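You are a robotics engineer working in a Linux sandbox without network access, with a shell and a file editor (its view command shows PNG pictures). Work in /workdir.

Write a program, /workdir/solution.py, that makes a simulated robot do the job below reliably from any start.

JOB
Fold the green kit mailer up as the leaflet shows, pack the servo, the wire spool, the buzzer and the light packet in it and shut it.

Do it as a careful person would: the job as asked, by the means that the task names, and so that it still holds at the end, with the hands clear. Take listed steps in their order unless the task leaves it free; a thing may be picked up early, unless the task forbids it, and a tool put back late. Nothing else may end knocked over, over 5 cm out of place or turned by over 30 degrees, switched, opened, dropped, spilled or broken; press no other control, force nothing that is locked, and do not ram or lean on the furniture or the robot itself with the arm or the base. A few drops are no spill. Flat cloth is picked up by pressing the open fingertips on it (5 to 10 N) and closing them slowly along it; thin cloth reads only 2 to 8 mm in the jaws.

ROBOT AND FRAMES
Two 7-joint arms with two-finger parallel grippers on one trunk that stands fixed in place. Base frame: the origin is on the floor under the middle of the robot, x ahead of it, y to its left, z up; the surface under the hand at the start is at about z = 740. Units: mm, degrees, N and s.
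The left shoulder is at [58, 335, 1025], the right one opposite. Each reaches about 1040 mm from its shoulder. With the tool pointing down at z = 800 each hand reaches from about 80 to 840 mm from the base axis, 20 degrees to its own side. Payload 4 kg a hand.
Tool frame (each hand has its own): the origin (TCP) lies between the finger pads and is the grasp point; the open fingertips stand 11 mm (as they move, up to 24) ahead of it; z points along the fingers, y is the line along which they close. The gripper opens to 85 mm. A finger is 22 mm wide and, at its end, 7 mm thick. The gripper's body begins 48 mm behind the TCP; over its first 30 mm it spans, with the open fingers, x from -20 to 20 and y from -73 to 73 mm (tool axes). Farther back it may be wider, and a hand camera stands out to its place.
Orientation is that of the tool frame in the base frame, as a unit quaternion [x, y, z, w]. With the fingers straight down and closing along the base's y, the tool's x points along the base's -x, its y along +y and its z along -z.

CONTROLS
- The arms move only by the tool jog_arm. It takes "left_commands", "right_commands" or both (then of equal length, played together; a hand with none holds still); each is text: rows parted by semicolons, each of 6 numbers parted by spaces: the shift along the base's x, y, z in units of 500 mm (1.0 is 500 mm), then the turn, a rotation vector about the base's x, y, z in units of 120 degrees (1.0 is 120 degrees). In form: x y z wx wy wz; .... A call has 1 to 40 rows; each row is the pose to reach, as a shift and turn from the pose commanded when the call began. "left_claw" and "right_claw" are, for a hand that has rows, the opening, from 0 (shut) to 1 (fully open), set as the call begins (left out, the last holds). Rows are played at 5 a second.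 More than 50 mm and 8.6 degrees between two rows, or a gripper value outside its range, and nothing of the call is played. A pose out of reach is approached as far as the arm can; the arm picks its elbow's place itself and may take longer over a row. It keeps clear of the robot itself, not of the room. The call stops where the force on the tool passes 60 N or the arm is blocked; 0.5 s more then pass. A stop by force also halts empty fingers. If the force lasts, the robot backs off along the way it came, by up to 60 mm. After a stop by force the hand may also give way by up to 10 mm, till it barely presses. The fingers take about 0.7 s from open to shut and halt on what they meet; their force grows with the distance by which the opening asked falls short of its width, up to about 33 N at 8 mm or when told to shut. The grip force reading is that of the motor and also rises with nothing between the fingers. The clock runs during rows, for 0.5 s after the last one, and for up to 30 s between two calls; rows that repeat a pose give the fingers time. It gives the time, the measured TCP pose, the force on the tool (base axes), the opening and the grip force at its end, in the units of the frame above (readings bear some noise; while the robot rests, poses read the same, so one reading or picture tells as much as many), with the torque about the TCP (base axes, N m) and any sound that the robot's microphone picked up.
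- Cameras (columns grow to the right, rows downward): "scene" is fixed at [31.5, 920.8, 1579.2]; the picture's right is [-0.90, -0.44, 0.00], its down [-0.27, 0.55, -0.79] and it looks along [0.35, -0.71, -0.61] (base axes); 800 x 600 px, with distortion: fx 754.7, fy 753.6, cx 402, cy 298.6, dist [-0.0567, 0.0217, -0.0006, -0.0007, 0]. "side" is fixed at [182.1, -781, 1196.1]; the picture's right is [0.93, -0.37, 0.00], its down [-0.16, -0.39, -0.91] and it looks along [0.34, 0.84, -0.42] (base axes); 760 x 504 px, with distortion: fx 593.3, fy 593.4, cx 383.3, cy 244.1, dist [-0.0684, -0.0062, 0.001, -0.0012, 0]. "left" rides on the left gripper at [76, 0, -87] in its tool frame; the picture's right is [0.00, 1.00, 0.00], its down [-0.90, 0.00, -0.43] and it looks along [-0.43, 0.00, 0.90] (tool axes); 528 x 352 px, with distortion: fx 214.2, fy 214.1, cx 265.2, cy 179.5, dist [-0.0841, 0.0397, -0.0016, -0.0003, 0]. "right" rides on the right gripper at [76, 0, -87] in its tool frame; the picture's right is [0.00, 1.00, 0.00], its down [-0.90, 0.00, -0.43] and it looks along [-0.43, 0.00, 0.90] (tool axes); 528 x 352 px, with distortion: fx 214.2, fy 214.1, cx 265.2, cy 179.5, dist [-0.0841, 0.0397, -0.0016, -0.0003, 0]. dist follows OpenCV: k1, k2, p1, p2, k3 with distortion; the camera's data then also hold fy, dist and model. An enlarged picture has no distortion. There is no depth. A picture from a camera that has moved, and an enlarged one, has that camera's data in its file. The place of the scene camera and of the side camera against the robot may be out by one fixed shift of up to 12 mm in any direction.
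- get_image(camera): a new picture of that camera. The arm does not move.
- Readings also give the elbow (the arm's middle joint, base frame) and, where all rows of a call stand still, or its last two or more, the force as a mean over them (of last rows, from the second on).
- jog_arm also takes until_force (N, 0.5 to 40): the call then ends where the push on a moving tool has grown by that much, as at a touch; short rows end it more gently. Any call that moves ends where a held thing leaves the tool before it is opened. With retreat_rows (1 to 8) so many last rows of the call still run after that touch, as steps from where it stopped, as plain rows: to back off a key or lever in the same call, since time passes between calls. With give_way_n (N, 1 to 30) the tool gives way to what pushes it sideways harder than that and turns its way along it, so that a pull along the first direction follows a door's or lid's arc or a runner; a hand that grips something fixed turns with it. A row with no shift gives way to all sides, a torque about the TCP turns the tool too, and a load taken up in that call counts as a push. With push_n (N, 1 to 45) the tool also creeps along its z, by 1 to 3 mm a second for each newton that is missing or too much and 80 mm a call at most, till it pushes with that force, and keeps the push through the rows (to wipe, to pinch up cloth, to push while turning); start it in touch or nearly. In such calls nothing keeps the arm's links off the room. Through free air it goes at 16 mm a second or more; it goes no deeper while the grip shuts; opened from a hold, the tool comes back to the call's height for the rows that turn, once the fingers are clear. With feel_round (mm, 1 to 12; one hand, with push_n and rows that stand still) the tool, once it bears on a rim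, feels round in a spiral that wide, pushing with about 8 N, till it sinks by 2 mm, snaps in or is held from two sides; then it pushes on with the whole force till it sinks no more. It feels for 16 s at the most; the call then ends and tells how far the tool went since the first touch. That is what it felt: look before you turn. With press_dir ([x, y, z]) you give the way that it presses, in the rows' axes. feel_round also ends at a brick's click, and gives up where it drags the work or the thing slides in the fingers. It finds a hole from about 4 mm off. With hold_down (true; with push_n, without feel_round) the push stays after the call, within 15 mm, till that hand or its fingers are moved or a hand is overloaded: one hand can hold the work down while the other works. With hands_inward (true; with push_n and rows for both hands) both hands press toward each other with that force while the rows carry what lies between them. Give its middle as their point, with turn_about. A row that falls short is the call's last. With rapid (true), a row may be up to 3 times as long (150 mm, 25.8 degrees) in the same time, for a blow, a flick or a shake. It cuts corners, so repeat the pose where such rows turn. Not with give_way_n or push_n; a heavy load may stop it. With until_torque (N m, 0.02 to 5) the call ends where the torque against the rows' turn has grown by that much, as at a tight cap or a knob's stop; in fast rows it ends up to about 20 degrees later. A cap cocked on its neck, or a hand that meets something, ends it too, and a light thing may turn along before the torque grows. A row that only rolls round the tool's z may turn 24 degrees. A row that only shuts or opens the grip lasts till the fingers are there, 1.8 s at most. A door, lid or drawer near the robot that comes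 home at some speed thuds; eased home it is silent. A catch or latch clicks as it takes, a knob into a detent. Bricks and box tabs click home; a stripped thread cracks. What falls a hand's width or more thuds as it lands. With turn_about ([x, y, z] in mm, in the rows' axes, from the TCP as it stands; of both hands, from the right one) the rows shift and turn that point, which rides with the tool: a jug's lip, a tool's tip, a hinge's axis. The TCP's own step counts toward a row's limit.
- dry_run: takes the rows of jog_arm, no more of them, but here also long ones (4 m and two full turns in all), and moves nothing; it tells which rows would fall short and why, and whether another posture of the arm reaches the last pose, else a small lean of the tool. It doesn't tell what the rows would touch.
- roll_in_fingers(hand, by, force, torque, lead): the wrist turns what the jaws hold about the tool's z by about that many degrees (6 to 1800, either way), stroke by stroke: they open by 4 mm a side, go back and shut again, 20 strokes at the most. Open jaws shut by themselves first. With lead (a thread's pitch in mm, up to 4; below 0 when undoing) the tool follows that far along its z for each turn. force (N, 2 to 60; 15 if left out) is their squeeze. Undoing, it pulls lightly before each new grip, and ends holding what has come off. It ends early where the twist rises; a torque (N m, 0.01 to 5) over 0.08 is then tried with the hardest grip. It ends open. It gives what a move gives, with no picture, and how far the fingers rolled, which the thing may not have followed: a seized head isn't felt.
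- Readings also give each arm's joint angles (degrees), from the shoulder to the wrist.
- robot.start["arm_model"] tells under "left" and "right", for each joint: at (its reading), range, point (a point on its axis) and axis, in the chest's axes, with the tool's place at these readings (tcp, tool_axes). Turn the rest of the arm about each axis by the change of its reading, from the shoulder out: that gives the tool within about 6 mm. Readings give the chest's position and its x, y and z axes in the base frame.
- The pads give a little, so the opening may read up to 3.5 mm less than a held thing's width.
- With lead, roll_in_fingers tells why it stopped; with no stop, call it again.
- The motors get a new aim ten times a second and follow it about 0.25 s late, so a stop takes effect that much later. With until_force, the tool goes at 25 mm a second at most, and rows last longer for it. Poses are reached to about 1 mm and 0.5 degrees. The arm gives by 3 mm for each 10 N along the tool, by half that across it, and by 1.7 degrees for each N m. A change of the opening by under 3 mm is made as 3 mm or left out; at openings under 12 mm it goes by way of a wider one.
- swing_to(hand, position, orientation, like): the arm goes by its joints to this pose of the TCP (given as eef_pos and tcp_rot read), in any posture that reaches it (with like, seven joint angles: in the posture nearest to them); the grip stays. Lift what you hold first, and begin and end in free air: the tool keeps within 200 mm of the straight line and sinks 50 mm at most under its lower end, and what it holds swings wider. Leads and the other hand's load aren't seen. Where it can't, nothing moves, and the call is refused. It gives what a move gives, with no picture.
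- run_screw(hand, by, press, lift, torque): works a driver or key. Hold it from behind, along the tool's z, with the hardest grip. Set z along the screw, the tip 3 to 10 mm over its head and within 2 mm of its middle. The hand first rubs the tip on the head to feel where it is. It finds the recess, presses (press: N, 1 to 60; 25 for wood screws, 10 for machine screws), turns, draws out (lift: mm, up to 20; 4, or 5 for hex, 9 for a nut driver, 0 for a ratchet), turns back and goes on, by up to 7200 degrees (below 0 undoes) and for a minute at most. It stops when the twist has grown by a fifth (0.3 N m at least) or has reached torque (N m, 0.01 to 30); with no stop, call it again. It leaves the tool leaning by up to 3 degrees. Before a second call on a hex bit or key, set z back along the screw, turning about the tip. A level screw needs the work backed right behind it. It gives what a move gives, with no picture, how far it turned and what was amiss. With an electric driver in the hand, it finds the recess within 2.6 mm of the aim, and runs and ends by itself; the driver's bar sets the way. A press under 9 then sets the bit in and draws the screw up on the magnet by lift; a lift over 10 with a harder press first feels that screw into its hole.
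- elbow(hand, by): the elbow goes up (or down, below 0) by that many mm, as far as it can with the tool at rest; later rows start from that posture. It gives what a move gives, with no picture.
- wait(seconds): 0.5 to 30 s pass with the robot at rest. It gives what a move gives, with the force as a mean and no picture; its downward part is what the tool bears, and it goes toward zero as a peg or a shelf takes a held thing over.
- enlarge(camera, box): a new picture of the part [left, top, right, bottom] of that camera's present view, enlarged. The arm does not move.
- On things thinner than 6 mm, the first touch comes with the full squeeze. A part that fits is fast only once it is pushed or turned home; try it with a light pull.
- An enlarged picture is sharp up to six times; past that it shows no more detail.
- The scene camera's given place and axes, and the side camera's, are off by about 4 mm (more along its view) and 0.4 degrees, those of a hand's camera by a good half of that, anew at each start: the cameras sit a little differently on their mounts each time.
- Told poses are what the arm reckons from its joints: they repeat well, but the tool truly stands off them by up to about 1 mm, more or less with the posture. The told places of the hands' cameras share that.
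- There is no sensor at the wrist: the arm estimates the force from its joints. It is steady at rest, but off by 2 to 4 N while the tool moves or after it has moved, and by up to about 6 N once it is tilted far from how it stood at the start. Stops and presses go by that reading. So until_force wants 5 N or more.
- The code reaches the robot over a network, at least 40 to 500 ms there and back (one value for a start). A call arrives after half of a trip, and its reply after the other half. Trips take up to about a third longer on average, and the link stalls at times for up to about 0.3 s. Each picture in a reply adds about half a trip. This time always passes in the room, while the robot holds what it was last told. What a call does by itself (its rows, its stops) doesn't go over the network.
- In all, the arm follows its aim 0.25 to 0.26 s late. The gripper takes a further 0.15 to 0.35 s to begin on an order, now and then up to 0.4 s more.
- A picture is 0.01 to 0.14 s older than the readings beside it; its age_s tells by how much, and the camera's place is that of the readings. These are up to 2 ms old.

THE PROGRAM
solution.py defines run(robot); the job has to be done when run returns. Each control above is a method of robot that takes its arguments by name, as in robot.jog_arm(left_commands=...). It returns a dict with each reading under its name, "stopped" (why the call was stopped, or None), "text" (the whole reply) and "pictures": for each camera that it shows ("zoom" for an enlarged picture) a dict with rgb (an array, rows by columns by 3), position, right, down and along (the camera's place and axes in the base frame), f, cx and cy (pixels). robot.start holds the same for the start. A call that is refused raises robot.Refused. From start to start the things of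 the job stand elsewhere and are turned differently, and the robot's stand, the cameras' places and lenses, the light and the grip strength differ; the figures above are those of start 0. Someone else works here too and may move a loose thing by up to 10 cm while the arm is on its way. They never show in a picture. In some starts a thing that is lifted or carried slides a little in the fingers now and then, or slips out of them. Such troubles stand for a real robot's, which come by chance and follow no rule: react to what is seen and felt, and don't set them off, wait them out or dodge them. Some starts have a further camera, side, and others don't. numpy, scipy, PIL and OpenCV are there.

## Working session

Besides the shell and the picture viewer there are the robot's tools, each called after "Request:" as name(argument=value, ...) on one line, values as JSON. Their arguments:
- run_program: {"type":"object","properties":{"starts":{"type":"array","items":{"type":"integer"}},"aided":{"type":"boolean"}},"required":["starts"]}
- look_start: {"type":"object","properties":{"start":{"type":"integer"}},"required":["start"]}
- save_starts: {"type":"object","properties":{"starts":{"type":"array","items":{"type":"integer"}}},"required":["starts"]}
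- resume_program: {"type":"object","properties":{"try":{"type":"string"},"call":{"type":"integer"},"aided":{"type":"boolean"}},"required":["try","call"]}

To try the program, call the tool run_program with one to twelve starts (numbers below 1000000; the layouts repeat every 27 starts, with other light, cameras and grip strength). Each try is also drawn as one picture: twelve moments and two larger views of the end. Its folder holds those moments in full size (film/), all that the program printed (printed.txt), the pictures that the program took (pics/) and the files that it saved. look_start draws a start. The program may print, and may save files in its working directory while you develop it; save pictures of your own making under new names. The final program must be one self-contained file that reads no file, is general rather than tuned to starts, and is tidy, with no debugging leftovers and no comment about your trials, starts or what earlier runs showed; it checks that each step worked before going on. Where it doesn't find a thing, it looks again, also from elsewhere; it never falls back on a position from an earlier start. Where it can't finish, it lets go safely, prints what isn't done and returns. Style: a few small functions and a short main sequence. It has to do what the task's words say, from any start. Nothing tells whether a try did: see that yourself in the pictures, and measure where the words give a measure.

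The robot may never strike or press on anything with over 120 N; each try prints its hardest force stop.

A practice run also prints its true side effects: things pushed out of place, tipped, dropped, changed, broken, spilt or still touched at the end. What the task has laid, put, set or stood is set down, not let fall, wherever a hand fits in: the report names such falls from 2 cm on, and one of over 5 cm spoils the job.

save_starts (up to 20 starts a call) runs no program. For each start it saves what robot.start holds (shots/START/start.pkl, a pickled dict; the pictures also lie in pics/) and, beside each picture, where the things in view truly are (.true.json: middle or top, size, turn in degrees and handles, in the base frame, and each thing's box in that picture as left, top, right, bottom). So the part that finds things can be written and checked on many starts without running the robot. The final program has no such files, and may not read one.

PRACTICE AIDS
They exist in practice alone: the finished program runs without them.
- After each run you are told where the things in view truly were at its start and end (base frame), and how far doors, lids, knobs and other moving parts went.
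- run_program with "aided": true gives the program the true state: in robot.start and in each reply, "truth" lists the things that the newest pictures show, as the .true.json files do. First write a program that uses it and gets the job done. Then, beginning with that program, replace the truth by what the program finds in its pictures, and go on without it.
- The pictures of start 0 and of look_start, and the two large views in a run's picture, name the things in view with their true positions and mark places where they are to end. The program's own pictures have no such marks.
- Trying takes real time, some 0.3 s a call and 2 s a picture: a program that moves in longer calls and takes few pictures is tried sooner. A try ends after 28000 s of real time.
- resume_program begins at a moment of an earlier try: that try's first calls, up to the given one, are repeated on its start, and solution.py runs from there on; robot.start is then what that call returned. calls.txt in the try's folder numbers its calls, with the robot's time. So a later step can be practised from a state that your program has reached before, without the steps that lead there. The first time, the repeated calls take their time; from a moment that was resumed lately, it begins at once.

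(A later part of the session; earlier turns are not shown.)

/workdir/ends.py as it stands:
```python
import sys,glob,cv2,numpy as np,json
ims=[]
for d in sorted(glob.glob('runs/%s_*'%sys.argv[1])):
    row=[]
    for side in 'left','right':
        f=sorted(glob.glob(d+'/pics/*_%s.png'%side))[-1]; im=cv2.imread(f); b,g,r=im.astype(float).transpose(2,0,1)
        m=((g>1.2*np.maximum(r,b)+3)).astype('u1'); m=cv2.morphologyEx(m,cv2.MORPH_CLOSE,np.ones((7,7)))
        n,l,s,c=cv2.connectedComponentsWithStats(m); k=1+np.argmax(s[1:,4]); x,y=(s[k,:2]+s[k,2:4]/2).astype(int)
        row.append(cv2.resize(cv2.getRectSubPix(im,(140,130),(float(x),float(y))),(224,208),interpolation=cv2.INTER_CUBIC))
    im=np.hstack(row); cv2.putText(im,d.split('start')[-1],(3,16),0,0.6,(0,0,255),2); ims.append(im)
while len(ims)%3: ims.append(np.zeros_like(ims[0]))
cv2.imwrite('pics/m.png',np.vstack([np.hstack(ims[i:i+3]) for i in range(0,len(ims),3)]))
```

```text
truly, parts that move: green kit mailer right inner wall turns from 90 (shut) to 0 (open) degrees: 0 at the start, 0 to 109.8 on the way, 86.8 at the end; green kit mailer right wall top turns from 90 (shut) to 0 (open) degrees: 0 at the start, -0.3 to 94 on the way, 92.5 at the end; green kit mailer right outer wall turns from 90 (shut) to 0 (open) degrees: -0 at the start, -0.1 to 90.4 on the way, 89.6 at the end; green kit mailer right front ear turns from 90 (shut) to 0 (open) degrees: -0 at the start, -56.2 to 145.5 on the way, 89.5 at the end; green kit mailer right back ear turns from 90 (shut) to 0 (open) degrees: 0 at the start, -70.2 to 143 on the way, 89.5 at the end; green kit mailer left back ear turns from 90 (shut) to 0 (open) degrees: 0 at the start, -70.2 to 147.3 on the way, 90 at the end; green kit mailer left outer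 wall turns from 90 (shut) to 0 (open) degrees: -0 at the start, -0.1 to 90.4 on the way, 89.6 at the end; green kit mailer left lid wing turns from 90 (shut) to 0 (open) degrees: 0 at the start, 0 to 157.4 on the way, 90.8 at the end
The mailer is folded, packed and shut.

start 20016: the program ran to its end; ended at 1129 s after 517 calls; force stops 0; side effects: none; picture: runs/065_start20016/film.png
truly, at the start (base frame, mm): green kit mailer middle [452.0, -45.0, 741.0], turned -65.0 degrees; servo middle [556.0, 279.0, 749.0], turned -121.0 degrees; green kit mailer inside top [456.0, -44.0, 743.0], turned -65.0 degrees; wire spool middle [466.0, 256.0, 750.0], turned 56.0 degrees; buzzer middle [662.0, -185.0, 748.0], turned 149.0 degrees; light packet middle [395.0, -298.0, 749.0], turned 77.0 degrees; green kit mailer right inner wall middle [536.0, -226.0, 741.0], turned to 0.0 degrees (shut 90.0, open 0.0); green kit mailer right wall top middle [522.0, -195.0, 741.0], turned to 0.0 degrees (shut 90.0, open 0.0); green kit mailer right outer wall middle [507.0, -163.0, 741.0], turned to -0.0 degrees (shut 90.0, open 0.0); green kit mailer right front ear middle [424.0, -191.0, 741.0], turned to -0.0 degrees (shut 90.0, open 0.0); green kit mailer left lid wing middle [564.0, 128.0, 741.0], turned to 0.0 degrees (shut 90.0, open 0.0); green kit mailer right back ear middle [581.0, -118.0, 741.0], turned to 0.0 degrees (shut 90.0, open 0.0); green kit mailer left back ear middle [480.0, 100.0, 741.0], turned to 0.0 degrees (shut 90.0, open 0.0); green kit mailer left wall top middle [383.0, 104.0, 741.0], turned to 0.0 degrees (shut 90.0, open 0.0); green kit mailer left inner wall middle [368.0, 135.0, 741.0], turned to 0.0 degrees (shut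 90.0, open 0.0); green kit mailer left outer wall middle [397.0, 72.0, 741.0], turned to -0.0 degrees (shut 90.0, open 0.0)
truly, at the end (base frame, mm): green kit mailer middle [451.0, -7.0, 741.0], turned -89.0 degrees; servo middle [477.0, -41.0, 752.0], turned -91.0 degrees; green kit mailer inside top [455.0, -7.0, 743.0], turned -89.0 degrees; wire spool middle [479.0, 23.0, 753.0], turned 56.0 degrees; buzzer middle [427.0, 37.0, 751.0], turned 151.0 degrees; light packet middle [427.0, -30.0, 752.0], turned 90.0 degrees; green kit mailer left wall top middle [450.0, 88.0, 804.0], turned to 91.9 degrees (shut 90.0, open 0.0); green kit mailer right wall top middle [452.0, -102.0, 805.0], turned to 90.2 degrees (shut 90.0, open 0.0); green kit mailer left outer wall middle [450.0, 91.0, 773.0], turned to 89.6 degrees (shut 90.0, open 0.0); green kit mailer right outer wall middle [452.0, -106.0, 773.0], turned to 89.6 degrees (shut 90.0, open 0.0); green kit mailer left front ear middle [418.0, 88.0, 772.0], turned to 89.5 degrees (shut 90.0, open 0.0); green kit mailer right front ear middle [421.0, -103.0, 772.0], turned to 89.5 degrees (shut 90.0, open 0.0); green kit mailer left inner wall middle [450.0, 84.0, 773.0], turned to 87.5 degrees (shut 90.0, open 0.0); green kit mailer left lid wing middle [451.0, 80.0, 779.0], turned to 90.7 degrees (shut 90.0, open 0.0); green kit mailer right inner wall middle [452.0, -98.0, 773.0], turned to 89.1 degrees (shut 90.0, open 0.0); green kit mailer right lid wing middle [453.0, -94.0, 779.0], turned to 91.0 degrees (shut 90.0, open 0.0)
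truly, parts that move: green kit mailer right inner wall turns from 90 (shut) to 0 (open) degrees: 0 at the start, -0.1 to 110.6 on the way, 89.1 at the end; green kit mailer right wall top turns from 90 (shut) to 0 (open) degrees: 0 at the start, -0.4 to 91.6 on the way, 90.2 at the end; green kit mailer right outer wall turns from 90 (shut) to 0 (open) degrees: -0 at the start, -0.1 to 90.4 on the way, 89.6 at the end; green kit mailer right front ear turns from 90 (shut) to 0 (open) degrees: -0 at the start, -52.8 to 146.1 on the way, 89.5 at the end; green kit mailer left lid wing turns from 90 (shut) to 0 (open) degrees: 0 at the start, 0 to 157.9 on the way, 90.7 at the end; green kit mailer right back ear turns from 90 (shut) to 0 (open) degrees: 0 at the start, -70.5 to 142.5 on the way, 89.5 at the end; green kit mailer left back ear turns from 90 (shut) to 0 (open) degrees: 0 at the start, -70.5 to 143.2 on the way, 90 at the end; green kit mailer left wall top turns from 90 (shut) to 0 (open) degrees: 0 at the start, -0.6 to 98.5 on the way, 91.9 at the end
Trouble: a panel could not be lifted off the table
Trouble: a panel could not be lifted off the table
Trouble: a panel could not be lifted off the table
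Trouble: the fingers missed the buzzer
The mailer is folded, packed and shut.

start 20017: the program ran to its end; ended at 1018 s after 376 calls; force stops 0; side effects: none; picture: runs/065_start20017/film.png
truly, at the start (base frame, mm): green kit mailer middle [435.0, 109.0, 741.0], turned -83.0 degrees; servo middle [545.0, 367.0, 749.0], turned -69.0 degrees; green kit mailer inside top [439.0, 109.0, 743.0], turned -83.0 degrees; wire spool middle [637.0, 439.0, 750.0], turned 120.0 degrees; buzzer middle [600.0, -153.0, 748.0], turned 13.0 degrees; light packet middle [700.0, -192.0, 749.0], turned -94.0 degrees; green kit mailer right inner wall middle [458.0, -89.0, 741.0], turned to 0.0 degrees (shut 90.0, open 0.0); green kit mailer right wall top middle [454.0, -55.0, 741.0], turned to 0.0 degrees (shut 90.0, open 0.0); green kit mailer left inner wall middle [412.0, 307.0, 741.0], turned to 0.0 degrees (shut 90.0, open 0.0); green kit mailer right back ear middle [534.0, 0.0, 741.0], turned to 0.0 degrees (shut 90.0, open 0.0); green kit mailer right outer wall middle [450.0, -20.0, 741.0], turned to -0.0 degrees (shut 90.0, open 0.0); green kit mailer left wall top middle [416.0, 273.0, 741.0], turned to 0.0 degrees (shut 90.0, open 0.0); green kit mailer left back ear middle [507.0, 238.0, 741.0], turned to 0.0 degrees (shut 90.0, open 0.0); green kit mailer right lid wing middle [621.0, 20.0, 741.0], turned to 0.0 degrees (shut 90.0, open 0.0); green kit mailer left outer wall middle [420.0, 238.0, 741.0], turned to -0.0 degrees (shut 90.0, open 0.0); green kit mailer left lid wing middle [596.0, 239.0, 741.0], turned to 0.0 degrees (shut 90.0, open 0.0)
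truly, at the end (base frame, mm): green kit mailer middle [446.0, -7.0, 741.0], turned -91.0 degrees; servo middle [474.0, -43.0, 752.0], turned -93.0 degrees; green kit mailer inside top [450.0, -8.0, 743.0], turned -91.0 degrees; wire spool middle [475.0, 20.0, 753.0], turned 118.0 degrees; buzzer middle [426.0, 39.0, 751.0], turned 9.0 degrees; light packet middle [423.0, -30.0, 752.0], turned -90.0 degrees; green kit mailer right wall top middle [444.0, -103.0, 805.0], turned to 87.2 degrees (shut 90.0, open 0.0); green kit mailer left wall top middle [448.0, 88.0, 804.0], turned to 94.0 degrees (shut 90.0, open 0.0); green kit mailer right outer wall middle [444.0, -106.0, 773.0], turned to 89.6 degrees (shut 90.0, open 0.0); green kit mailer left outer wall middle [448.0, 91.0, 773.0], turned to 89.6 degrees (shut 90.0, open 0.0); green kit mailer right inner wall middle [445.0, -99.0, 774.0], turned to 92.1 degrees (shut 90.0, open 0.0); green kit mailer right front ear middle [413.0, -102.0, 772.0], turned to 89.5 degrees (shut 90.0, open 0.0); green kit mailer right back ear middle [475.0, -103.0, 771.0], turned to 89.5 degrees (shut 90.0, open 0.0); green kit mailer right lid wing middle [445.0, -93.0, 779.0], turned to 93.8 degrees (shut 90.0, open 0.0); green kit mailer left front ear middle [416.0, 88.0, 772.0], turned to 89.5 degrees (shut 90.0, open 0.0); green kit mailer left inner wall middle [448.0, 84.0, 773.0], turned to 85.3 degrees (shut 90.0, open 0.0)
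truly, parts that move: green kit mailer right inner wall turns from 90 (shut) to 0 (open) degrees: 0 at the start, 0 to 110.2 on the way, 92.1 at the end; green kit mailer right wall top turns from 90 (shut) to 0 (open) degrees: 0 at the start, -0.3 to 92.5 on the way, 87.2 at the end; green kit mailer left inner wall turns from 90 (shut) to 0 (open) degrees: 0 at the start, 0 to 100.6 on the way, 85.3 at the end; green kit mailer right back ear turns from 90 (shut) to 0 (open) degrees: 0 at the start, -65.3 to 144.2 on the way, 89.5 at the end; green kit mailer right outer wall turns from 90 (shut) to 0 (open) degrees: -0 at the start, -0.1 to 90.4 on the way, 89.6 at the end; green kit mailer left wall top turns from 90 (shut) to 0 (open) degrees: 0 at the start, -0.5 to 98.8 on the way, 94 at the end; green kit mailer left back ear turns from 90 (shut) to 0 (open) degrees: 0 at the start, -65.3 to 144 on the way, 89.5 at the end; green kit mailer right lid wing turns from 90 (shut) to 0 (open) degrees: 0 at the start, 0 to 160.9 on the way, 93.8 at the end
The mailer is folded, packed and shut.

start 20018: the program ran to its end; ended at 851 s after 366 calls; force stops 0; side effects: none; picture: runs/065_start20018/film.png
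truly, at the start (base frame, mm): green kit mailer middle [489.0, 33.0, 741.0], turned -101.0 degrees; servo middle [632.0, 261.0, 749.0], turned -104.0 degrees; green kit mailer inside top [493.0, 32.0, 743.0], turned -101.0 degrees; wire spool middle [445.0, 338.0, 750.0], turned -16.0 degrees; buzzer middle [656.0, -348.0, 748.0], turned -4.0 degrees; light packet middle [583.0, -242.0, 749.0], turned -9.0 degrees; green kit mailer left inner wall middle [526.0, 229.0, 741.0], turned to 0.0 degrees (shut 90.0, open 0.0); green kit mailer left wall top middle [520.0, 195.0, 741.0], turned to 0.0 degrees (shut 90.0, open 0.0); green kit mailer right inner wall middle [453.0, -162.0, 741.0], turned to 0.0 degrees (shut 90.0, open 0.0); green kit mailer left front ear middle [426.0, 167.0, 741.0], turned to -0.0 degrees (shut 90.0, open 0.0); green kit mailer left outer wall middle [513.0, 161.0, 741.0], turned to -0.0 degrees (shut 90.0, open 0.0); green kit mailer right wall top middle [459.0, -129.0, 741.0], turned to 0.0 degrees (shut 90.0, open 0.0); green kit mailer right outer wall middle [465.0, -95.0, 741.0], turned to -0.0 degrees (shut 90.0, open 0.0); green kit mailer right front ear middle [382.0, -69.0, 741.0], turned to -0.0 degrees (shut 90.0, open 0.0); green kit mailer right back ear middle [553.0, -101.0, 741.0], turned to 0.0 degrees (shut 90.0, open 0.0); green kit mailer left back ear middle [597.0, 135.0, 741.0], turned to 0.0 degrees (shut 90.0, open 0.0)
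truly, at the end (base frame, mm): green kit mailer middle [447.0, -4.0, 741.0], turned -91.0 degrees; servo middle [473.0, -37.0, 752.0], turned -93.0 degrees; green kit mailer inside top [451.0, -4.0, 743.0], turned -91.0 degrees; wire spool middle [474.0, 26.0, 753.0], turned -102.0 degrees; buzzer middle [426.0, 43.0, 751.0], turned -5.0 degrees; light packet middle [424.0, -26.0, 752.0], turned 88.0 degrees; green kit mailer right wall top middle [446.0, -99.0, 805.0], turned to 88.2 degrees (shut 90.0, open 0.0); green kit mailer left wall top middle [448.0, 91.0, 804.0], turned to 94.1 degrees (shut 90.0, open 0.0); green kit mailer right outer wall middle [446.0, -102.0, 773.0], turned to 89.6 degrees (shut 90.0, open 0.0); green kit mailer left outer wall middle [448.0, 95.0, 773.0], turned to 89.6 degrees (shut 90.0, open 0.0); green kit mailer right front ear middle [414.0, -99.0, 772.0], turned to 89.5 degrees (shut 90.0, open 0.0); green kit mailer right inner wall middle [446.0, -95.0, 774.0], turned to 91.1 degrees (shut 90.0, open 0.0); green kit mailer left front ear middle [416.0, 92.0, 772.0], turned to 89.5 degrees (shut 90.0, open 0.0); green kit mailer right lid wing middle [447.0, -90.0, 779.0], turned to 91.6 degrees (shut 90.0, open 0.0); green kit mailer right back ear middle [477.0, -99.0, 771.0], turned to 89.5 degrees (shut 90.0, open 0.0); green kit mailer left inner wall middle [448.0, 88.0, 773.0], turned to 85.2 degrees (shut 90.0, open 0.0)
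truly, parts that move: green kit mailer left inner wall turns from 90 (shut) to 0 (open) degrees: 0 at the start, 0 to 103.6 on the way, 85.2 at the end; green kit mailer left wall top turns from 90 (shut) to 0 (open) degrees: 0 at the start, -0.5 to 98.8 on the way, 94.1 at the end; green kit mailer right inner wall turns from 90 (shut) to 0 (open) degrees: 0 at the start, 0 to 109 on the way, 91.1 at the end; green kit mailer left front ear turns from 90 (shut) to 0 (open) degrees: -0 at the start, -50.7 to 143.7 on the way, 89.5 at the end; green kit mailer left outer wall turns from 90 (shut) to 0 (open) degrees: -0 at the start, -0.1 to 90.4 on the way, 89.6 at the end; green kit mailer right wall top turns from 90 (shut) to 0 (open) degrees: 0 at the start, -0.3 to 89.9 on the way, 88.2 at the end; green kit mailer right outer wall turns from 90 (shut) to 0 (open) degrees: -0 at the start, -0.1 to 90.4 on the way, 89.6 at the end; green kit mailer right front ear turns from 90 (shut) to 0 (open) degrees: -0 at the start, -50.7 to 147 on the way, 89.5 at the end
Trouble: the wire spool has moved
The mailer is folded, packed and shut.

start 20019: the program ran to its end; ended at 850 s after 368 calls; force stops 0; side effects: none; picture: runs/065_start20019/film.png
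truly, at the start (base frame, mm): green kit mailer middle [398.0, 58.0, 741.0], turned -103.0 degrees; servo middle [615.0, 233.0, 749.0], turned 99.0 degrees; green kit mailer inside top [402.0, 57.0, 743.0], turned -103.0 degrees; wire spool middle [707.0, 226.0, 750.0], turned -161.0 degrees; buzzer middle [545.0, -271.0, 748.0], turned -15.0 degrees; light packet middle [433.0, -435.0, 749.0], turned 167.0 degrees; green kit mailer left inner wall middle [441.0, 253.0, 741.0], turned to 0.0 degrees (shut 90.0, open 0.0); green kit mailer left wall top middle [434.0, 219.0, 741.0], turned to 0.0 degrees (shut 90.0, open 0.0); green kit mailer left back ear middle [508.0, 157.0, 741.0], turned to 0.0 degrees (shut 90.0, open 0.0); green kit mailer left outer wall middle [426.0, 185.0, 741.0], turned to -0.0 degrees (shut 90.0, open 0.0); green kit mailer left lid wing middle [592.0, 128.0, 741.0], turned to 0.0 degrees (shut 90.0, open 0.0); green kit mailer left front ear middle [339.0, 194.0, 741.0], turned to -0.0 degrees (shut 90.0, open 0.0); green kit mailer back wall middle [484.0, 39.0, 741.0], turned to -0.0 degrees (shut 90.0, open 0.0); green kit mailer right lid wing middle [545.0, -87.0, 741.0], turned to 0.0 degrees (shut 90.0, open 0.0); green kit mailer right back ear middle [456.0, -78.0, 741.0], turned to 0.0 degrees (shut 90.0, open 0.0); green kit mailer lid middle [568.0, 20.0, 741.0], turned to -0.0 degrees (shut 90.0, open 0.0)
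truly, at the end (base frame, mm): green kit mailer middle [449.0, -9.0, 741.0], turned -90.0 degrees; servo middle [479.0, -42.0, 752.0], turned 92.0 degrees; green kit mailer inside top [453.0, -9.0, 743.0], turned -90.0 degrees; wire spool middle [476.0, 20.0, 753.0], turned -154.0 degrees; buzzer middle [425.0, 36.0, 751.0], turned -12.0 degrees; light packet middle [423.0, -31.0, 752.0], turned -91.0 degrees; green kit mailer left wall top middle [448.0, 86.0, 804.0], turned to 94.7 degrees (shut 90.0, open 0.0); green kit mailer right wall top middle [449.0, -104.0, 805.0], turned to 87.5 degrees (shut 90.0, open 0.0); green kit mailer left outer wall middle [448.0, 90.0, 773.0], turned to 89.6 degrees (shut 90.0, open 0.0); green kit mailer right outer wall middle [449.0, -107.0, 773.0], turned to 89.6 degrees (shut 90.0, open 0.0); green kit mailer left front ear middle [416.0, 86.0, 772.0], turned to 89.5 degrees (shut 90.0, open 0.0); green kit mailer left lid wing middle [449.0, 78.0, 779.0], turned to 90.4 degrees (shut 90.0, open 0.0); green kit mailer left inner wall middle [448.0, 83.0, 773.0], turned to 84.7 degrees (shut 90.0, open 0.0); green kit mailer right inner wall middle [449.0, -100.0, 774.0], turned to 91.9 degrees (shut 90.0, open 0.0); green kit mailer right front ear middle [417.0, -104.0, 772.0], turned to 89.5 degrees (shut 90.0, open 0.0); green kit mailer right lid wing middle [450.0, -95.0, 779.0], turned to 91.5 degrees (shut 90.0, open 0.0)
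truly, parts that move: green kit mailer left inner wall turns from 90 (shut) to 0 (open) degrees: 0 at the start, 0 to 100.3 on the way, 84.7 at the end; green kit mailer left wall top turns from 90 (shut) to 0 (open) degrees: 0 at the start, -0.6 to 98.6 on the way, 94.7 at the end; green kit mailer left back ear turns from 90 (shut) to 0 (open) degrees: 0 at the start, -72.1 to 142.6 on the way, 89.5 at the end; green kit mailer left outer wall turns from 90 (shut) to 0 (open) degrees: -0 at the start, -0.1 to 90.4 on the way, 89.6 at the end; green kit mailer left lid wing turns from 90 (shut) to 0 (open) degrees: 0 at the start, 0 to 156 on the way, 90.4 at the end; green kit mailer left front ear turns from 90 (shut) to 0 (open) degrees: -0 at the start, -52.3 to 144.8 on the way, 89.5 at the end; green kit mailer back wall turns from 90 (shut) to 0 (open) degrees: -0 at the start, -0 to 160.5 on the way, 91.2 at the end; green kit mailer right lid wing turns from 90 (shut) to 0 (open) degrees: 0 at the start, 0 to 158.4 on the way, 91.5 at the end
The mailer is folded, packed and shut.

start 20020: the program ran to its end; ended at 895 s after 395 calls; force stops 0; side effects: none; picture: runs/065_start20020/film.png
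truly, at the start (base frame, mm): green kit mailer middle [397.0, 135.0, 741.0], turned -55.0 degrees; servo middle [500.0, 413.0, 749.0], turned -111.0 degrees; green kit mailer inside top [400.0, 137.0, 743.0], turned -55.0 degrees; wire spool middle [376.0, 378.0, 750.0], turned 20.0 degrees; buzzer middle [496.0, -224.0, 748.0], turned -34.0 degrees; light packet middle [552.0, -137.0, 749.0], turned -62.0 degrees; green kit mailer right front ear middle [395.0, -13.0, 741.0], turned to -0.0 degrees (shut 90.0, open 0.0); green kit mailer right outer wall middle [472.0, 29.0, 741.0], turned to -0.0 degrees (shut 90.0, open 0.0); green kit mailer right wall top middle [492.0, 0.0, 741.0], turned to 0.0 degrees (shut 90.0, open 0.0); green kit mailer front wall middle [325.0, 84.0, 741.0], turned to 0.0 degrees (shut 90.0, open 0.0); green kit mailer right inner wall middle [512.0, -28.0, 741.0], turned to 0.0 degrees (shut 90.0, open 0.0); green kit mailer left lid wing middle [476.0, 326.0, 741.0], turned to 0.0 degrees (shut 90.0, open 0.0); green kit mailer left back ear middle [398.0, 283.0, 741.0], turned to 0.0 degrees (shut 90.0, open 0.0); green kit mailer right back ear middle [537.0, 87.0, 741.0], turned to 0.0 degrees (shut 90.0, open 0.0); green kit mailer lid middle [539.0, 236.0, 741.0], turned to -0.0 degrees (shut 90.0, open 0.0); green kit mailer left outer wall middle [322.0, 241.0, 741.0], turned to -0.0 degrees (shut 90.0, open 0.0)
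truly, at the end (base frame, mm): green kit mailer middle [452.0, -10.0, 741.0], turned -89.0 degrees; servo middle [477.0, -44.0, 752.0], turned -88.0 degrees; green kit mailer inside top [456.0, -10.0, 743.0], turned -89.0 degrees; wire spool middle [480.0, 19.0, 753.0], turned -155.0 degrees; buzzer middle [428.0, 36.0, 751.0], turned -31.0 degrees; light packet middle [429.0, -33.0, 752.0], turned -90.0 degrees; green kit mailer right wall top middle [453.0, -106.0, 805.0], turned to 82.1 degrees (shut 90.0, open 0.0); green kit mailer left wall top middle [451.0, 85.0, 804.0], turned to 93.8 degrees (shut 90.0, open 0.0); green kit mailer right outer wall middle [453.0, -109.0, 773.0], turned to 89.6 degrees (shut 90.0, open 0.0); green kit mailer left outer wall middle [451.0, 88.0, 773.0], turned to 89.6 degrees (shut 90.0, open 0.0); green kit mailer right inner wall middle [453.0, -102.0, 774.0], turned to 97.2 degrees (shut 90.0, open 0.0); green kit mailer right front ear middle [421.0, -106.0, 772.0], turned to 89.5 degrees (shut 90.0, open 0.0); green kit mailer right lid wing middle [454.0, -97.0, 779.0], turned to 91.9 degrees (shut 90.0, open 0.0); green kit mailer right back ear middle [484.0, -105.0, 771.0], turned to 89.5 degrees (shut 90.0, open 0.0); green kit mailer left front ear middle [419.0, 84.0, 772.0], turned to 89.5 degrees (shut 90.0, open 0.0); green kit mailer left inner wall middle [451.0, 81.0, 773.0], turned to 85.5 degrees (shut 90.0, open 0.0)
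truly, parts that move: green kit mailer right front ear turns from 90 (shut) to 0 (open) degrees: -0 at the start, -53.1 to 145 on the way, 89.5 at the end; green kit mailer right outer wall turns from 90 (shut) to 0 (open) degrees: -0 at the start, -0.1 to 90.6 on the way, 89.6 at the end; green kit mailer right wall top turns from 90 (shut) to 0 (open) degrees: 0 at the start, -0.5 to 82.8 on the way, 82.1 at the end; green kit mailer front wall turns from 90 (shut) to 0 (open) degrees: 0 at the start, 0 to 153.3 on the way, 89.2 at the end; green kit mailer right inner wall turns from 90 (shut) to 0 (open) degrees: 0 at the start, 0 to 110.4 on the way, 97.2 at the end; green kit mailer left lid wing turns from 90 (shut) to 0 (open) degrees: 0 at the start, 0 to 157.2 on the way, 90.5 at the end; green kit mailer left back ear turns from 90 (shut) to 0 (open) degrees: 0 at the start, -65.3 to 144.2 on the way, 89.5 at the end; green kit mailer right back ear turns from 90 (shut) to 0 (open) degrees: 0 at the start, -65.3 to 142.4 on the way, 89.5 at the end
Trouble: the wire spool has moved
The mailer is folded, packed and shut.

start 20021: the program ran to its end; ended at 934 s after 390 calls; force stops 0; side effects: none; picture: runs/065_start20021/film.png
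truly, at the start (base frame, mm): green kit mailer middle [409.0, -39.0, 741.0], turned -70.0 degrees; servo middle [549.0, 329.0, 749.0], turned 139.0 degrees; green kit mailer inside top [412.0, -38.0, 743.0], turned -70.0 degrees; wire spool middle [484.0, 199.0, 750.0], turned 64.0 degrees; buzzer middle [595.0, -292.0, 748.0], turned -168.0 degrees; light packet middle [345.0, -289.0, 749.0], turned 68.0 degrees; green kit mailer right inner wall middle [478.0, -226.0, 741.0], turned to 0.0 degrees (shut 90.0, open 0.0); green kit mailer right wall top middle [466.0, -194.0, 741.0], turned to 0.0 degrees (shut 90.0, open 0.0); green kit mailer right outer wall middle [454.0, -161.0, 741.0], turned to -0.0 degrees (shut 90.0, open 0.0); green kit mailer right back ear middle [532.0, -122.0, 741.0], turned to 0.0 degrees (shut 90.0, open 0.0); green kit mailer right front ear middle [369.0, -182.0, 741.0], turned to -0.0 degrees (shut 90.0, open 0.0); green kit mailer left back ear middle [448.0, 103.0, 741.0], turned to 0.0 degrees (shut 90.0, open 0.0); green kit mailer right lid wing middle [611.0, -82.0, 741.0], turned to 0.0 degrees (shut 90.0, open 0.0); green kit mailer left wall top middle [352.0, 115.0, 741.0], turned to 0.0 degrees (shut 90.0, open 0.0); green kit mailer left outer wall middle [364.0, 83.0, 741.0], turned to -0.0 degrees (shut 90.0, open 0.0); green kit mailer left lid wing middle [534.0, 125.0, 741.0], turned to 0.0 degrees (shut 90.0, open 0.0)
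truly, at the end (base frame, mm): green kit mailer middle [453.0, -7.0, 741.0], turned -91.0 degrees; servo middle [479.0, -40.0, 752.0], turned 92.0 degrees; green kit mailer inside top [457.0, -7.0, 743.0], turned -91.0 degrees; wire spool middle [479.0, 23.0, 753.0], turned 62.0 degrees; buzzer middle [432.0, 40.0, 751.0], turned -171.0 degrees; light packet middle [429.0, -29.0, 752.0], turned 88.0 degrees; green kit mailer left wall top middle [454.0, 89.0, 804.0], turned to 92.8 degrees (shut 90.0, open 0.0); green kit mailer right wall top middle [452.0, -102.0, 805.0], turned to 84.1 degrees (shut 90.0, open 0.0); green kit mailer left outer wall middle [454.0, 92.0, 773.0], turned to 89.6 degrees (shut 90.0, open 0.0); green kit mailer right outer wall middle [452.0, -105.0, 773.0], turned to 89.6 degrees (shut 90.0, open 0.0); green kit mailer left front ear middle [422.0, 89.0, 772.0], turned to 89.5 degrees (shut 90.0, open 0.0); green kit mailer left inner wall middle [454.0, 85.0, 773.0], turned to 86.6 degrees (shut 90.0, open 0.0); green kit mailer right inner wall middle [452.0, -98.0, 774.0], turned to 95.2 degrees (shut 90.0, open 0.0); green kit mailer left lid wing middle [454.0, 80.0, 779.0], turned to 90.4 degrees (shut 90.0, open 0.0); green kit mailer right front ear middle [420.0, -101.0, 772.0], turned to 89.5 degrees (shut 90.0, open 0.0); green kit mailer right lid wing middle [453.0, -93.0, 779.0], turned to 92.1 degrees (shut 90.0, open 0.0)
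truly, parts that move: green kit mailer right inner wall turns from 90 (shut) to 0 (open) degrees: 0 at the start, 0 to 110.2 on the way, 95.2 at the end; green kit mailer right wall top turns from 90 (shut) to 0 (open) degrees: 0 at the start, -0.3 to 84.9 on the way, 84.1 at the end; green kit mailer right outer wall turns from 90 (shut) to 0 (open) degrees: -0 at the start, -0.1 to 90.7 on the way, 89.6 at the end; green kit mailer right back ear turns from 90 (shut) to 0 (open) degrees: 0 at the start, -67.1 to 141.2 on the way, 89.5 at the end; green kit mailer right front ear turns from 90 (shut) to 0 (open) degrees: -0 at the start, -52.9 to 146 on the way, 89.5 at the end; green kit mailer left back ear turns from 90 (shut) to 0 (open) degrees: 0 at the start, -67.1 to 143.9 on the way, 89.8 at the end; green kit mailer right lid wing turns from 90 (shut) to 0 (open) degrees: 0 at the start, -0.1 to 159.2 on the way, 92.1 at the end; green kit mailer left wall top turns from 90 (shut) to 0 (open) degrees: 0 at the start, -0.5 to 99.3 on the way, 92.8 at the end
The mailer is folded, packed and shut.

start 20022: the program ran to its end; ended at 848 s after 361 calls; force stops 0; side effects: none; picture: runs/065_start20022/film.png
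truly, at the start (base frame, mm): green kit mailer middle [446.0, 33.0, 741.0], turned -119.0 degrees; servo middle [585.0, 407.0, 749.0], turned -78.0 degrees; green kit mailer inside top [449.0, 31.0, 743.0], turned -119.0 degrees; wire spool middle [697.0, 259.0, 750.0], turned 170.0 degrees; buzzer middle [714.0, -351.0, 748.0], turned 9.0 degrees; light packet middle [372.0, -341.0, 749.0], turned -91.0 degrees; green kit mailer right lid wing middle [545.0, -148.0, 741.0], turned to 0.0 degrees (shut 90.0, open 0.0); green kit mailer right back ear middle [463.0, -114.0, 741.0], turned to 0.0 degrees (shut 90.0, open 0.0); green kit mailer left wall top middle [525.0, 177.0, 741.0], turned to 0.0 degrees (shut 90.0, open 0.0); green kit mailer left inner wall middle [542.0, 207.0, 741.0], turned to 0.0 degrees (shut 90.0, open 0.0); green kit mailer left outer wall middle [509.0, 147.0, 741.0], turned to -0.0 degrees (shut 90.0, open 0.0); green kit mailer lid middle [598.0, -51.0, 741.0], turned to -0.0 degrees (shut 90.0, open 0.0); green kit mailer left front ear middle [428.0, 180.0, 741.0], turned to -0.0 degrees (shut 90.0, open 0.0); green kit mailer back wall middle [523.0, -10.0, 741.0], turned to -0.0 degrees (shut 90.0, open 0.0); green kit mailer right outer wall middle [383.0, -81.0, 741.0], turned to -0.0 degrees (shut 90.0, open 0.0); green kit mailer right wall top middle [366.0, -111.0, 741.0], turned to 0.0 degrees (shut 90.0, open 0.0)
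truly, at the end (base frame, mm): green kit mailer middle [450.0, -12.0, 741.0], turned -90.0 degrees; servo middle [476.0, -46.0, 752.0], turned -91.0 degrees; green kit mailer inside top [454.0, -12.0, 743.0], turned -90.0 degrees; wire spool middle [477.0, 17.0, 753.0], turned 171.0 degrees; buzzer middle [426.0, 34.0, 751.0], turned 8.0 degrees; light packet middle [425.0, -34.0, 752.0], turned -90.0 degrees; green kit mailer right wall top middle [450.0, -107.0, 805.0], turned to 88.1 degrees (shut 90.0, open 0.0); green kit mailer left wall top middle [450.0, 83.0, 804.0], turned to 92.6 degrees (shut 90.0, open 0.0); green kit mailer right outer wall middle [450.0, -111.0, 773.0], turned to 89.6 degrees (shut 90.0, open 0.0); green kit mailer left outer wall middle [450.0, 86.0, 773.0], turned to 89.6 degrees (shut 90.0, open 0.0); green kit mailer left front ear middle [418.0, 83.0, 772.0], turned to 89.5 degrees (shut 90.0, open 0.0); green kit mailer right inner wall middle [450.0, -104.0, 774.0], turned to 91.3 degrees (shut 90.0, open 0.0); green kit mailer right front ear middle [418.0, -107.0, 772.0], turned to 89.5 degrees (shut 90.0, open 0.0); green kit mailer right back ear middle [480.0, -107.0, 771.0], turned to 89.5 degrees (shut 90.0, open 0.0); green kit mailer right lid wing middle [451.0, -98.0, 779.0], turned to 92.0 degrees (shut 90.0, open 0.0); green kit mailer left inner wall middle [450.0, 79.0, 773.0], turned to 86.7 degrees (shut 90.0, open 0.0)
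truly, parts that move: green kit mailer right lid wing turns from 90 (shut) to 0 (open) degrees: 0 at the start, -0.5 to 160.5 on the way, 92 at the end; green kit mailer right back ear turns from 90 (shut) to 0 (open) degrees: 0 at the start, -69.5 to 143.1 on the way, 89.5 at the end; green kit mailer left wall top turns from 90 (shut) to 0 (open) degrees: 0 at the start, -0.6 to 99.3 on the way, 92.6 at the end; green kit mailer left inner wall turns from 90 (shut) to 0 (open) degrees: 0 at the start, 0 to 110.5 on the way, 86.7 at the end; green kit mailer left outer wall turns from 90 (shut) to 0 (open) degrees: -0 at the start, -0.1 to 90.4 on the way, 89.6 at the end; green kit mailer lid turns from 90 (shut) to 0 (open) degrees: -0 at the start, -12.1 to 91.3 on the way, 91.3 at the end; green kit mailer left front ear turns from 90 (shut) to 0 (open) degrees: -0 at the start, -47.2 to 145 on the way, 89.5 at the end; green kit mailer back wall turns from 90 (shut) to 0 (open) degrees: -0 at the start, -0 to 159.7 on the way, 91.1 at the end
Trouble: the fingers missed the light packet
The mailer is folded, packed and shut.

start 20023: the program ran to its end; ended at 928 s after 390 calls; force stops 0; side effects: none; picture: runs/065_start20023/film.png
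truly, at the start (base frame, mm): green kit mailer middle [320.0, 157.0, 741.0], turned -80.0 degrees; servo middle [470.0, 472.0, 749.0], turned 153.0 degrees; green kit mailer inside top [324.0, 158.0, 743.0], turned -80.0 degrees; wire spool middle [604.0, 334.0, 750.0], turned 78.0 degrees; buzzer middle [421.0, -128.0, 748.0], turned -170.0 degrees; light packet middle [279.0, -240.0, 749.0], turned -5.0 degrees; green kit mailer right wall top middle [348.0, -5.0, 741.0], turned to 0.0 degrees (shut 90.0, open 0.0); green kit mailer right inner wall middle [354.0, -39.0, 741.0], turned to 0.0 degrees (shut 90.0, open 0.0); green kit mailer right outer wall middle [342.0, 29.0, 741.0], turned to -0.0 degrees (shut 90.0, open 0.0); green kit mailer right back ear middle [426.0, 54.0, 741.0], turned to 0.0 degrees (shut 90.0, open 0.0); green kit mailer right front ear middle [255.0, 25.0, 741.0], turned to -0.0 degrees (shut 90.0, open 0.0); green kit mailer right lid wing middle [511.0, 78.0, 741.0], turned to 0.0 degrees (shut 90.0, open 0.0); green kit mailer back wall middle [407.0, 172.0, 741.0], turned to -0.0 degrees (shut 90.0, open 0.0); green kit mailer left lid wing middle [474.0, 296.0, 741.0], turned to 0.0 degrees (shut 90.0, open 0.0); green kit mailer front wall middle [234.0, 143.0, 741.0], turned to 0.0 degrees (shut 90.0, open 0.0); green kit mailer left back ear middle [385.0, 290.0, 741.0], turned to 0.0 degrees (shut 90.0, open 0.0)
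truly, at the end (base frame, mm): green kit mailer middle [453.0, -6.0, 741.0], turned -89.0 degrees; servo middle [482.0, -39.0, 752.0], turned 93.0 degrees; green kit mailer inside top [457.0, -6.0, 743.0], turned -89.0 degrees; wire spool middle [479.0, 24.0, 753.0], turned 70.0 degrees; buzzer middle [430.0, 39.0, 751.0], turned -171.0 degrees; light packet middle [431.0, -28.0, 752.0], turned 90.0 degrees; green kit mailer right wall top middle [454.0, -101.0, 805.0], turned to 82.8 degrees (shut 90.0, open 0.0); green kit mailer left wall top middle [451.0, 89.0, 804.0], turned to 93.0 degrees (shut 90.0, open 0.0); green kit mailer right outer wall middle [454.0, -104.0, 773.0], turned to 89.6 degrees (shut 90.0, open 0.0); green kit mailer left outer wall middle [451.0, 93.0, 773.0], turned to 89.6 degrees (shut 90.0, open 0.0); green kit mailer right inner wall middle [454.0, -97.0, 774.0], turned to 96.5 degrees (shut 90.0, open 0.0); green kit mailer left front ear middle [419.0, 89.0, 772.0], turned to 89.5 degrees (shut 90.0, open 0.0); green kit mailer right front ear middle [422.0, -101.0, 772.0], turned to 89.5 degrees (shut 90.0, open 0.0); green kit mailer right lid wing middle [455.0, -92.0, 779.0], turned to 91.7 degrees (shut 90.0, open 0.0); green kit mailer right back ear middle [485.0, -101.0, 771.0], turned to 89.5 degrees (shut 90.0, open 0.0); green kit mailer left inner wall middle [451.0, 86.0, 773.0], turned to 86.4 degrees (shut 90.0, open 0.0)
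truly, parts that move: green kit mailer right wall top turns from 90 (shut) to 0 (open) degrees: 0 at the start, -0.4 to 84.8 on the way, 82.8 at the end; green kit mailer right inner wall turns from 90 (shut) to 0 (open) degrees: 0 at the start, 0 to 111 on the way, 96.5 at the end; green kit mailer right outer wall turns from 90 (shut) to 0 (open) degrees: -0 at the start, -0.1 to 90.6 on the way, 89.6 at the end; green kit mailer right back ear turns from 90 (shut) to 0 (open) degrees: 0 at the start, -59.6 to 146.2 on the way, 89.5 at the end; green kit mailer right front ear turns from 90 (shut) to 0 (open) degrees: -0 at the start, -54.1 to 143.8 on the way, 89.5 at the end; green kit mailer right lid wing turns from 90 (shut) to 0 (open) degrees: 0 at the start, -0.8 to 159 on the way, 91.7 at the end; green kit mailer back wall turns from 90 (shut) to 0 (open) degrees: -0 at the start, -0 to 157 on the way, 91.2 at the end; green kit mailer left lid wing turns from 90 (shut) to 0 (open) degrees: 0 at the start, 0 to 157.4 on the way, 91.9 at the end
Trouble: the fingers missed the wire spool
The mailer is folded, packed and shut.

start 20024: the program ran to its end; ended at 847 s after 380 calls; force stops 0; side effects: none; picture: runs/065_start20024/film.png
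truly, at the start (base frame, mm): green kit mailer middle [352.0, -18.0, 741.0], turned -106.0 degrees; servo middle [504.0, 345.0, 749.0], turned 13.0 degrees; green kit mailer inside top [356.0, -19.0, 743.0], turned -106.0 degrees; wire spool middle [349.0, 268.0, 750.0], turned 29.0 degrees; buzzer middle [576.0, -229.0, 748.0], turned -65.0 degrees; light packet middle [383.0, -336.0, 749.0], turned -97.0 degrees; green kit mailer left inner wall middle [408.0, 173.0, 741.0], turned to 0.0 degrees (shut 90.0, open 0.0); green kit mailer right lid wing middle [489.0, -173.0, 741.0], turned to 0.0 degrees (shut 90.0, open 0.0); green kit mailer left wall top middle [398.0, 140.0, 741.0], turned to 0.0 degrees (shut 90.0, open 0.0); green kit mailer left back ear middle [469.0, 73.0, 741.0], turned to 0.0 degrees (shut 90.0, open 0.0); green kit mailer right back ear middle [402.0, -157.0, 741.0], turned to 0.0 degrees (shut 90.0, open 0.0); green kit mailer left outer wall middle [388.0, 107.0, 741.0], turned to -0.0 degrees (shut 90.0, open 0.0); green kit mailer left lid wing middle [551.0, 39.0, 741.0], turned to 0.0 degrees (shut 90.0, open 0.0); green kit mailer right inner wall middle [297.0, -209.0, 741.0], turned to 0.0 degrees (shut 90.0, open 0.0); green kit mailer right wall top middle [306.0, -176.0, 741.0], turned to 0.0 degrees (shut 90.0, open 0.0); green kit mailer lid middle [520.0, -67.0, 741.0], turned to -0.0 degrees (shut 90.0, open 0.0)
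truly, at the end (base frame, mm): green kit mailer middle [450.0, -5.0, 741.0], turned -89.0 degrees; servo middle [477.0, -38.0, 752.0], turned -90.0 degrees; green kit mailer inside top [454.0, -5.0, 743.0], turned -89.0 degrees; wire spool middle [476.0, 25.0, 753.0], turned 28.0 degrees; buzzer middle [429.0, 41.0, 751.0], turned -64.0 degrees; light packet middle [430.0, -27.0, 752.0], turned -89.0 degrees; green kit mailer right wall top middle [451.0, -100.0, 805.0], turned to 89.2 degrees (shut 90.0, open 0.0); green kit mailer left wall top middle [449.0, 90.0, 804.0], turned to 92.6 degrees (shut 90.0, open 0.0); green kit mailer right outer wall middle [451.0, -103.0, 773.0], turned to 89.6 degrees (shut 90.0, open 0.0); green kit mailer left outer wall middle [449.0, 94.0, 773.0], turned to 89.6 degrees (shut 90.0, open 0.0); green kit mailer right inner wall middle [451.0, -96.0, 774.0], turned to 90.1 degrees (shut 90.0, open 0.0); green kit mailer right front ear middle [419.0, -100.0, 772.0], turned to 89.5 degrees (shut 90.0, open 0.0); green kit mailer right lid wing middle [452.0, -91.0, 779.0], turned to 91.5 degrees (shut 90.0, open 0.0); green kit mailer right back ear middle [482.0, -100.0, 771.0], turned to 89.5 degrees (shut 90.0, open 0.0); green kit mailer left front ear middle [417.0, 90.0, 772.0], turned to 89.5 degrees (shut 90.0, open 0.0); green kit mailer left inner wall middle [449.0, 87.0, 773.0], turned to 86.8 degrees (shut 90.0, open 0.0)
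truly, parts that move: green kit mailer left inner wall turns from 90 (shut) to 0 (open) degrees: 0 at the start, 0 to 108 on the way, 86.8 at the end; green kit mailer right lid wing turns from 90 (shut) to 0 (open) degrees: 0 at the start, -0.2 to 159.3 on the way, 91.5 at the end; green kit mailer left wall top turns from 90 (shut) to 0 (open) degrees: 0 at the start, -0.5 to 98.4 on the way, 92.6 at the end; green kit mailer left back ear turns from 90 (shut) to 0 (open) degrees: 0 at the start, -69.2 to 143 on the way, 90 at the end; green kit mailer right back ear turns from 90 (shut) to 0 (open) degrees: 0 at the start, -69.2 to 147.1 on the way, 89.5 at the end; green kit mailer left outer wall turns from 90 (shut) to 0 (open) degrees: -0 at the start, -0.1 to 90.4 on the way, 89.6 at the end; green kit mailer left lid wing turns from 90 (shut) to 0 (open) degrees: 0 at the start, 0 to 158.1 on the way, 90.9 at the end; green kit mailer right inner wall turns from 90 (shut) to 0 (open) degrees: 0 at the start, 0 to 109.8 on the way, 90.1 at the end
Trouble: the fingers missed the servo
The mailer is folded, packed and shut.
```

```bash
cd /workdir && python3 ends.py 065
```

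```text
(no output)
```

View /workdir/pics/m.png

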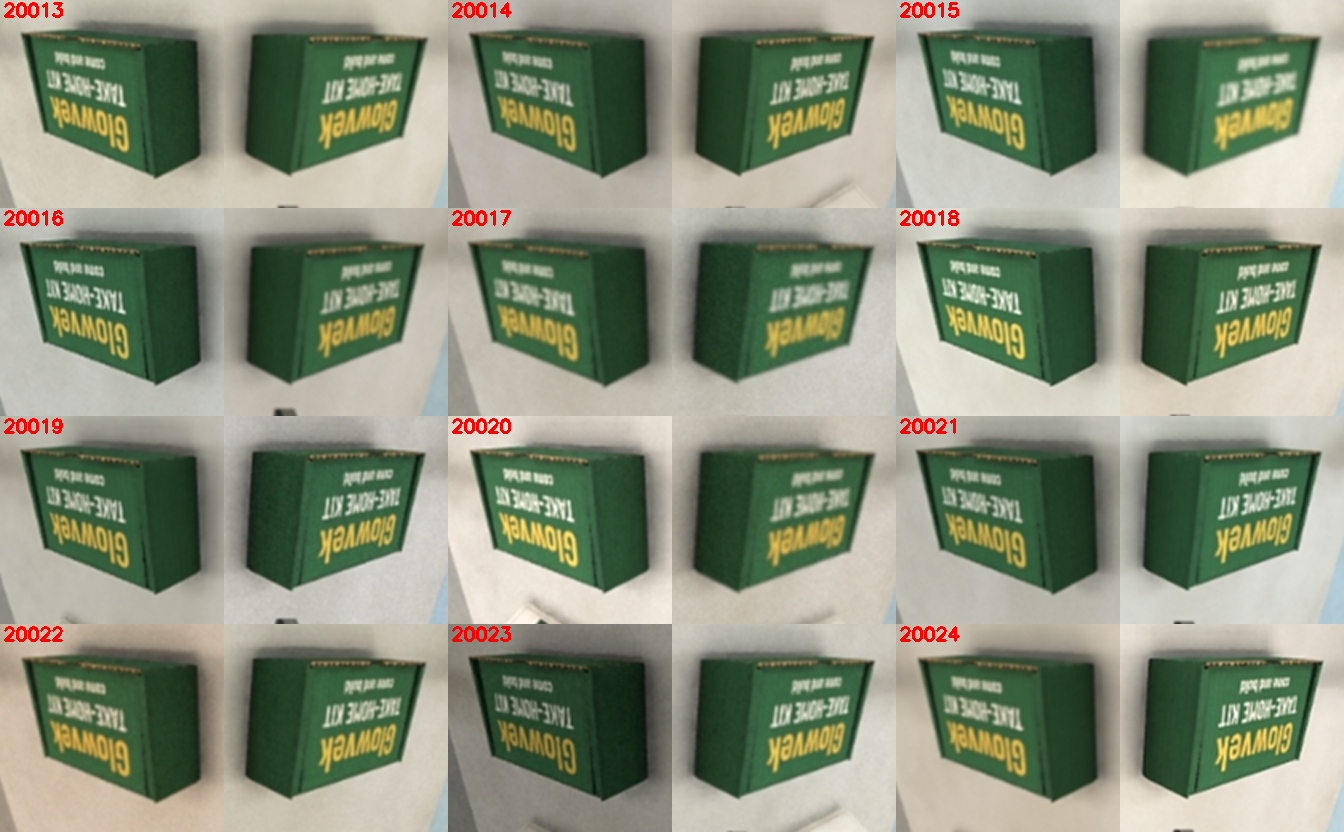

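```bash
cd /workdir && head -c 1500 runs/065_start20016/calls.txt; echo; wc runs/065_start20016/calls.txt; ls runs/065_start20016 runs/065_start20016/pics | head -100 | tr '\n' ' '; cat runs/065_start20016/printed.txt
```

```text
1 1.6 s jog_arm
2 1.8 s get_image
3 2.0 s get_image
4 4.0 s jog_arm
5 4.1 s get_image
6 4.4 s get_image
7 13.1 s jog_arm
8 13.3 s get_image
9 13.5 s get_image
10 15.3 s jog_arm
11 15.4 s get_image
12 15.7 s get_image
13 21.2 s jog_arm
14 21.4 s get_image
15 21.6 s get_image
16 34.3 s jog_arm
17 34.4 s get_image
18 37.4 s jog_arm
19 37.6 s get_image
20 39.7 s jog_arm
21 41.8 s jog_arm
22 43.8 s jog_arm
23 44.8 s jog_arm
24 45.9 s jog_arm
25 46.9 s jog_arm
26 48.0 s jog_arm
27 49.6 s jog_arm
28 51.2 s jog_arm
29 52.8 s jog_arm
30 53.0 s get_image
31 55.3 s jog_arm
32 55.4 s get_image
33 57.8 s jog_arm
34 57.9 s get_image
35 59.7 s jog_arm
36 61.6 s jog_arm
37 64.0 s jog_arm
38 65.0 s jog_arm
39 66.1 s jog_arm
40 67.1 s jog_arm
41 68.2 s jog_arm
42 69.8 s jog_arm
43 71.2 s jog_arm
44 72.9 s jog_arm
45 73.0 s get_image
46 75.7 s jog_arm
47 75.8 s get_image
48 78.5 s jog_arm
49 78.6 s get_image
50 80.4 s jog_arm
51 82.4 s jog_arm
52 84.9 s jog_arm
53 85.9 s jog_arm
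54 86.9 s jog_arm
55 88.0 s jog_arm
56 89.0 s jog_arm
57 90.7 s jog_arm
58 92.2 s jog_arm
59 93.9 s jog_arm
60 94.0 s get_image
61 96.4 s jog_arm
62 96.5 s get_image
63 99.4 s jog_arm
64 99.6 s get_image
65 102.3 s jog_arm
66 104.3 s jog_arm
67 106.6 s jog_arm
68 107.6 s jog_arm
69 108.7 s jog_arm
70 109.7 s jog_arm
71 110.7 s jog_arm
72 112.4 s jog_arm
73 114.0 s jog_arm
74 115.6 s jog_arm
75 115.7 s get_image
76 119.5 s jog_arm
77 121.0 s jog_arm
78 124.8 s jog_arm
79 126.0 s jog_arm
80 128.8 s jog_arm
81 129.7 s swin
  517  2068 10363 runs/065_start20016/calls.txt
runs/065_start20016: calls.txt film film.png pics printed.txt solution.py  runs/065_start20016/pics: 000_left.json 000_left.png 000_right.json 000_right.png 000_scene.json 000_scene.png 000_side.json 000_side.png 002_left.json 002_left.png 003_right.json 003_right.png 005_left.json 005_left.png 006_right.json 006_right.png 009_left.json 009_left.png 010_right.json 010_right.png 012_left.json 012_left.png 013_right.json 013_right.png 016_left.json 016_left.png 017_right.json 017_right.png 020_left.json 020_left.png 022_left.json 022_left.png 036_left.json 036_left.png 038_left.json 038_left.png 041_left.json 041_left.png 054_left.json 054_left.png 057_right.json 057_right.png 059_right.json 059_right.png 073_right.json 073_right.png 075_right.json 075_right.png 078_right.json 078_right.png 091_right.json 091_right.png 100_left.json 100_left.png 101_right.json 101_right.png 105_right.json 105_right.png 129_right.json 129_right.png 133_right.json 133_right.png 167_right.json 167_right.png 202_right.json 202_right.png 235_right.json 235_right.png 268_right.json 268_right.png 283_left.json 283_left.png 284_right.json 284_right.png 290_left.json 290_left.png 291_right.json 291_right.png 292_left.json 292_left.png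 293_right.json 293_right.png 298_right.json 298_right.png 309_right.json 309_right.png 313_left.json 313_left.png 314_right.json 314_right.png 319_left.json Trouble: a panel could not be lifted off the table
Trouble: a panel could not be lifted off the table
Trouble: a panel could not be lifted off the table
Trouble: the fingers missed the buzzer
The mailer is folded, packed and shut.
```

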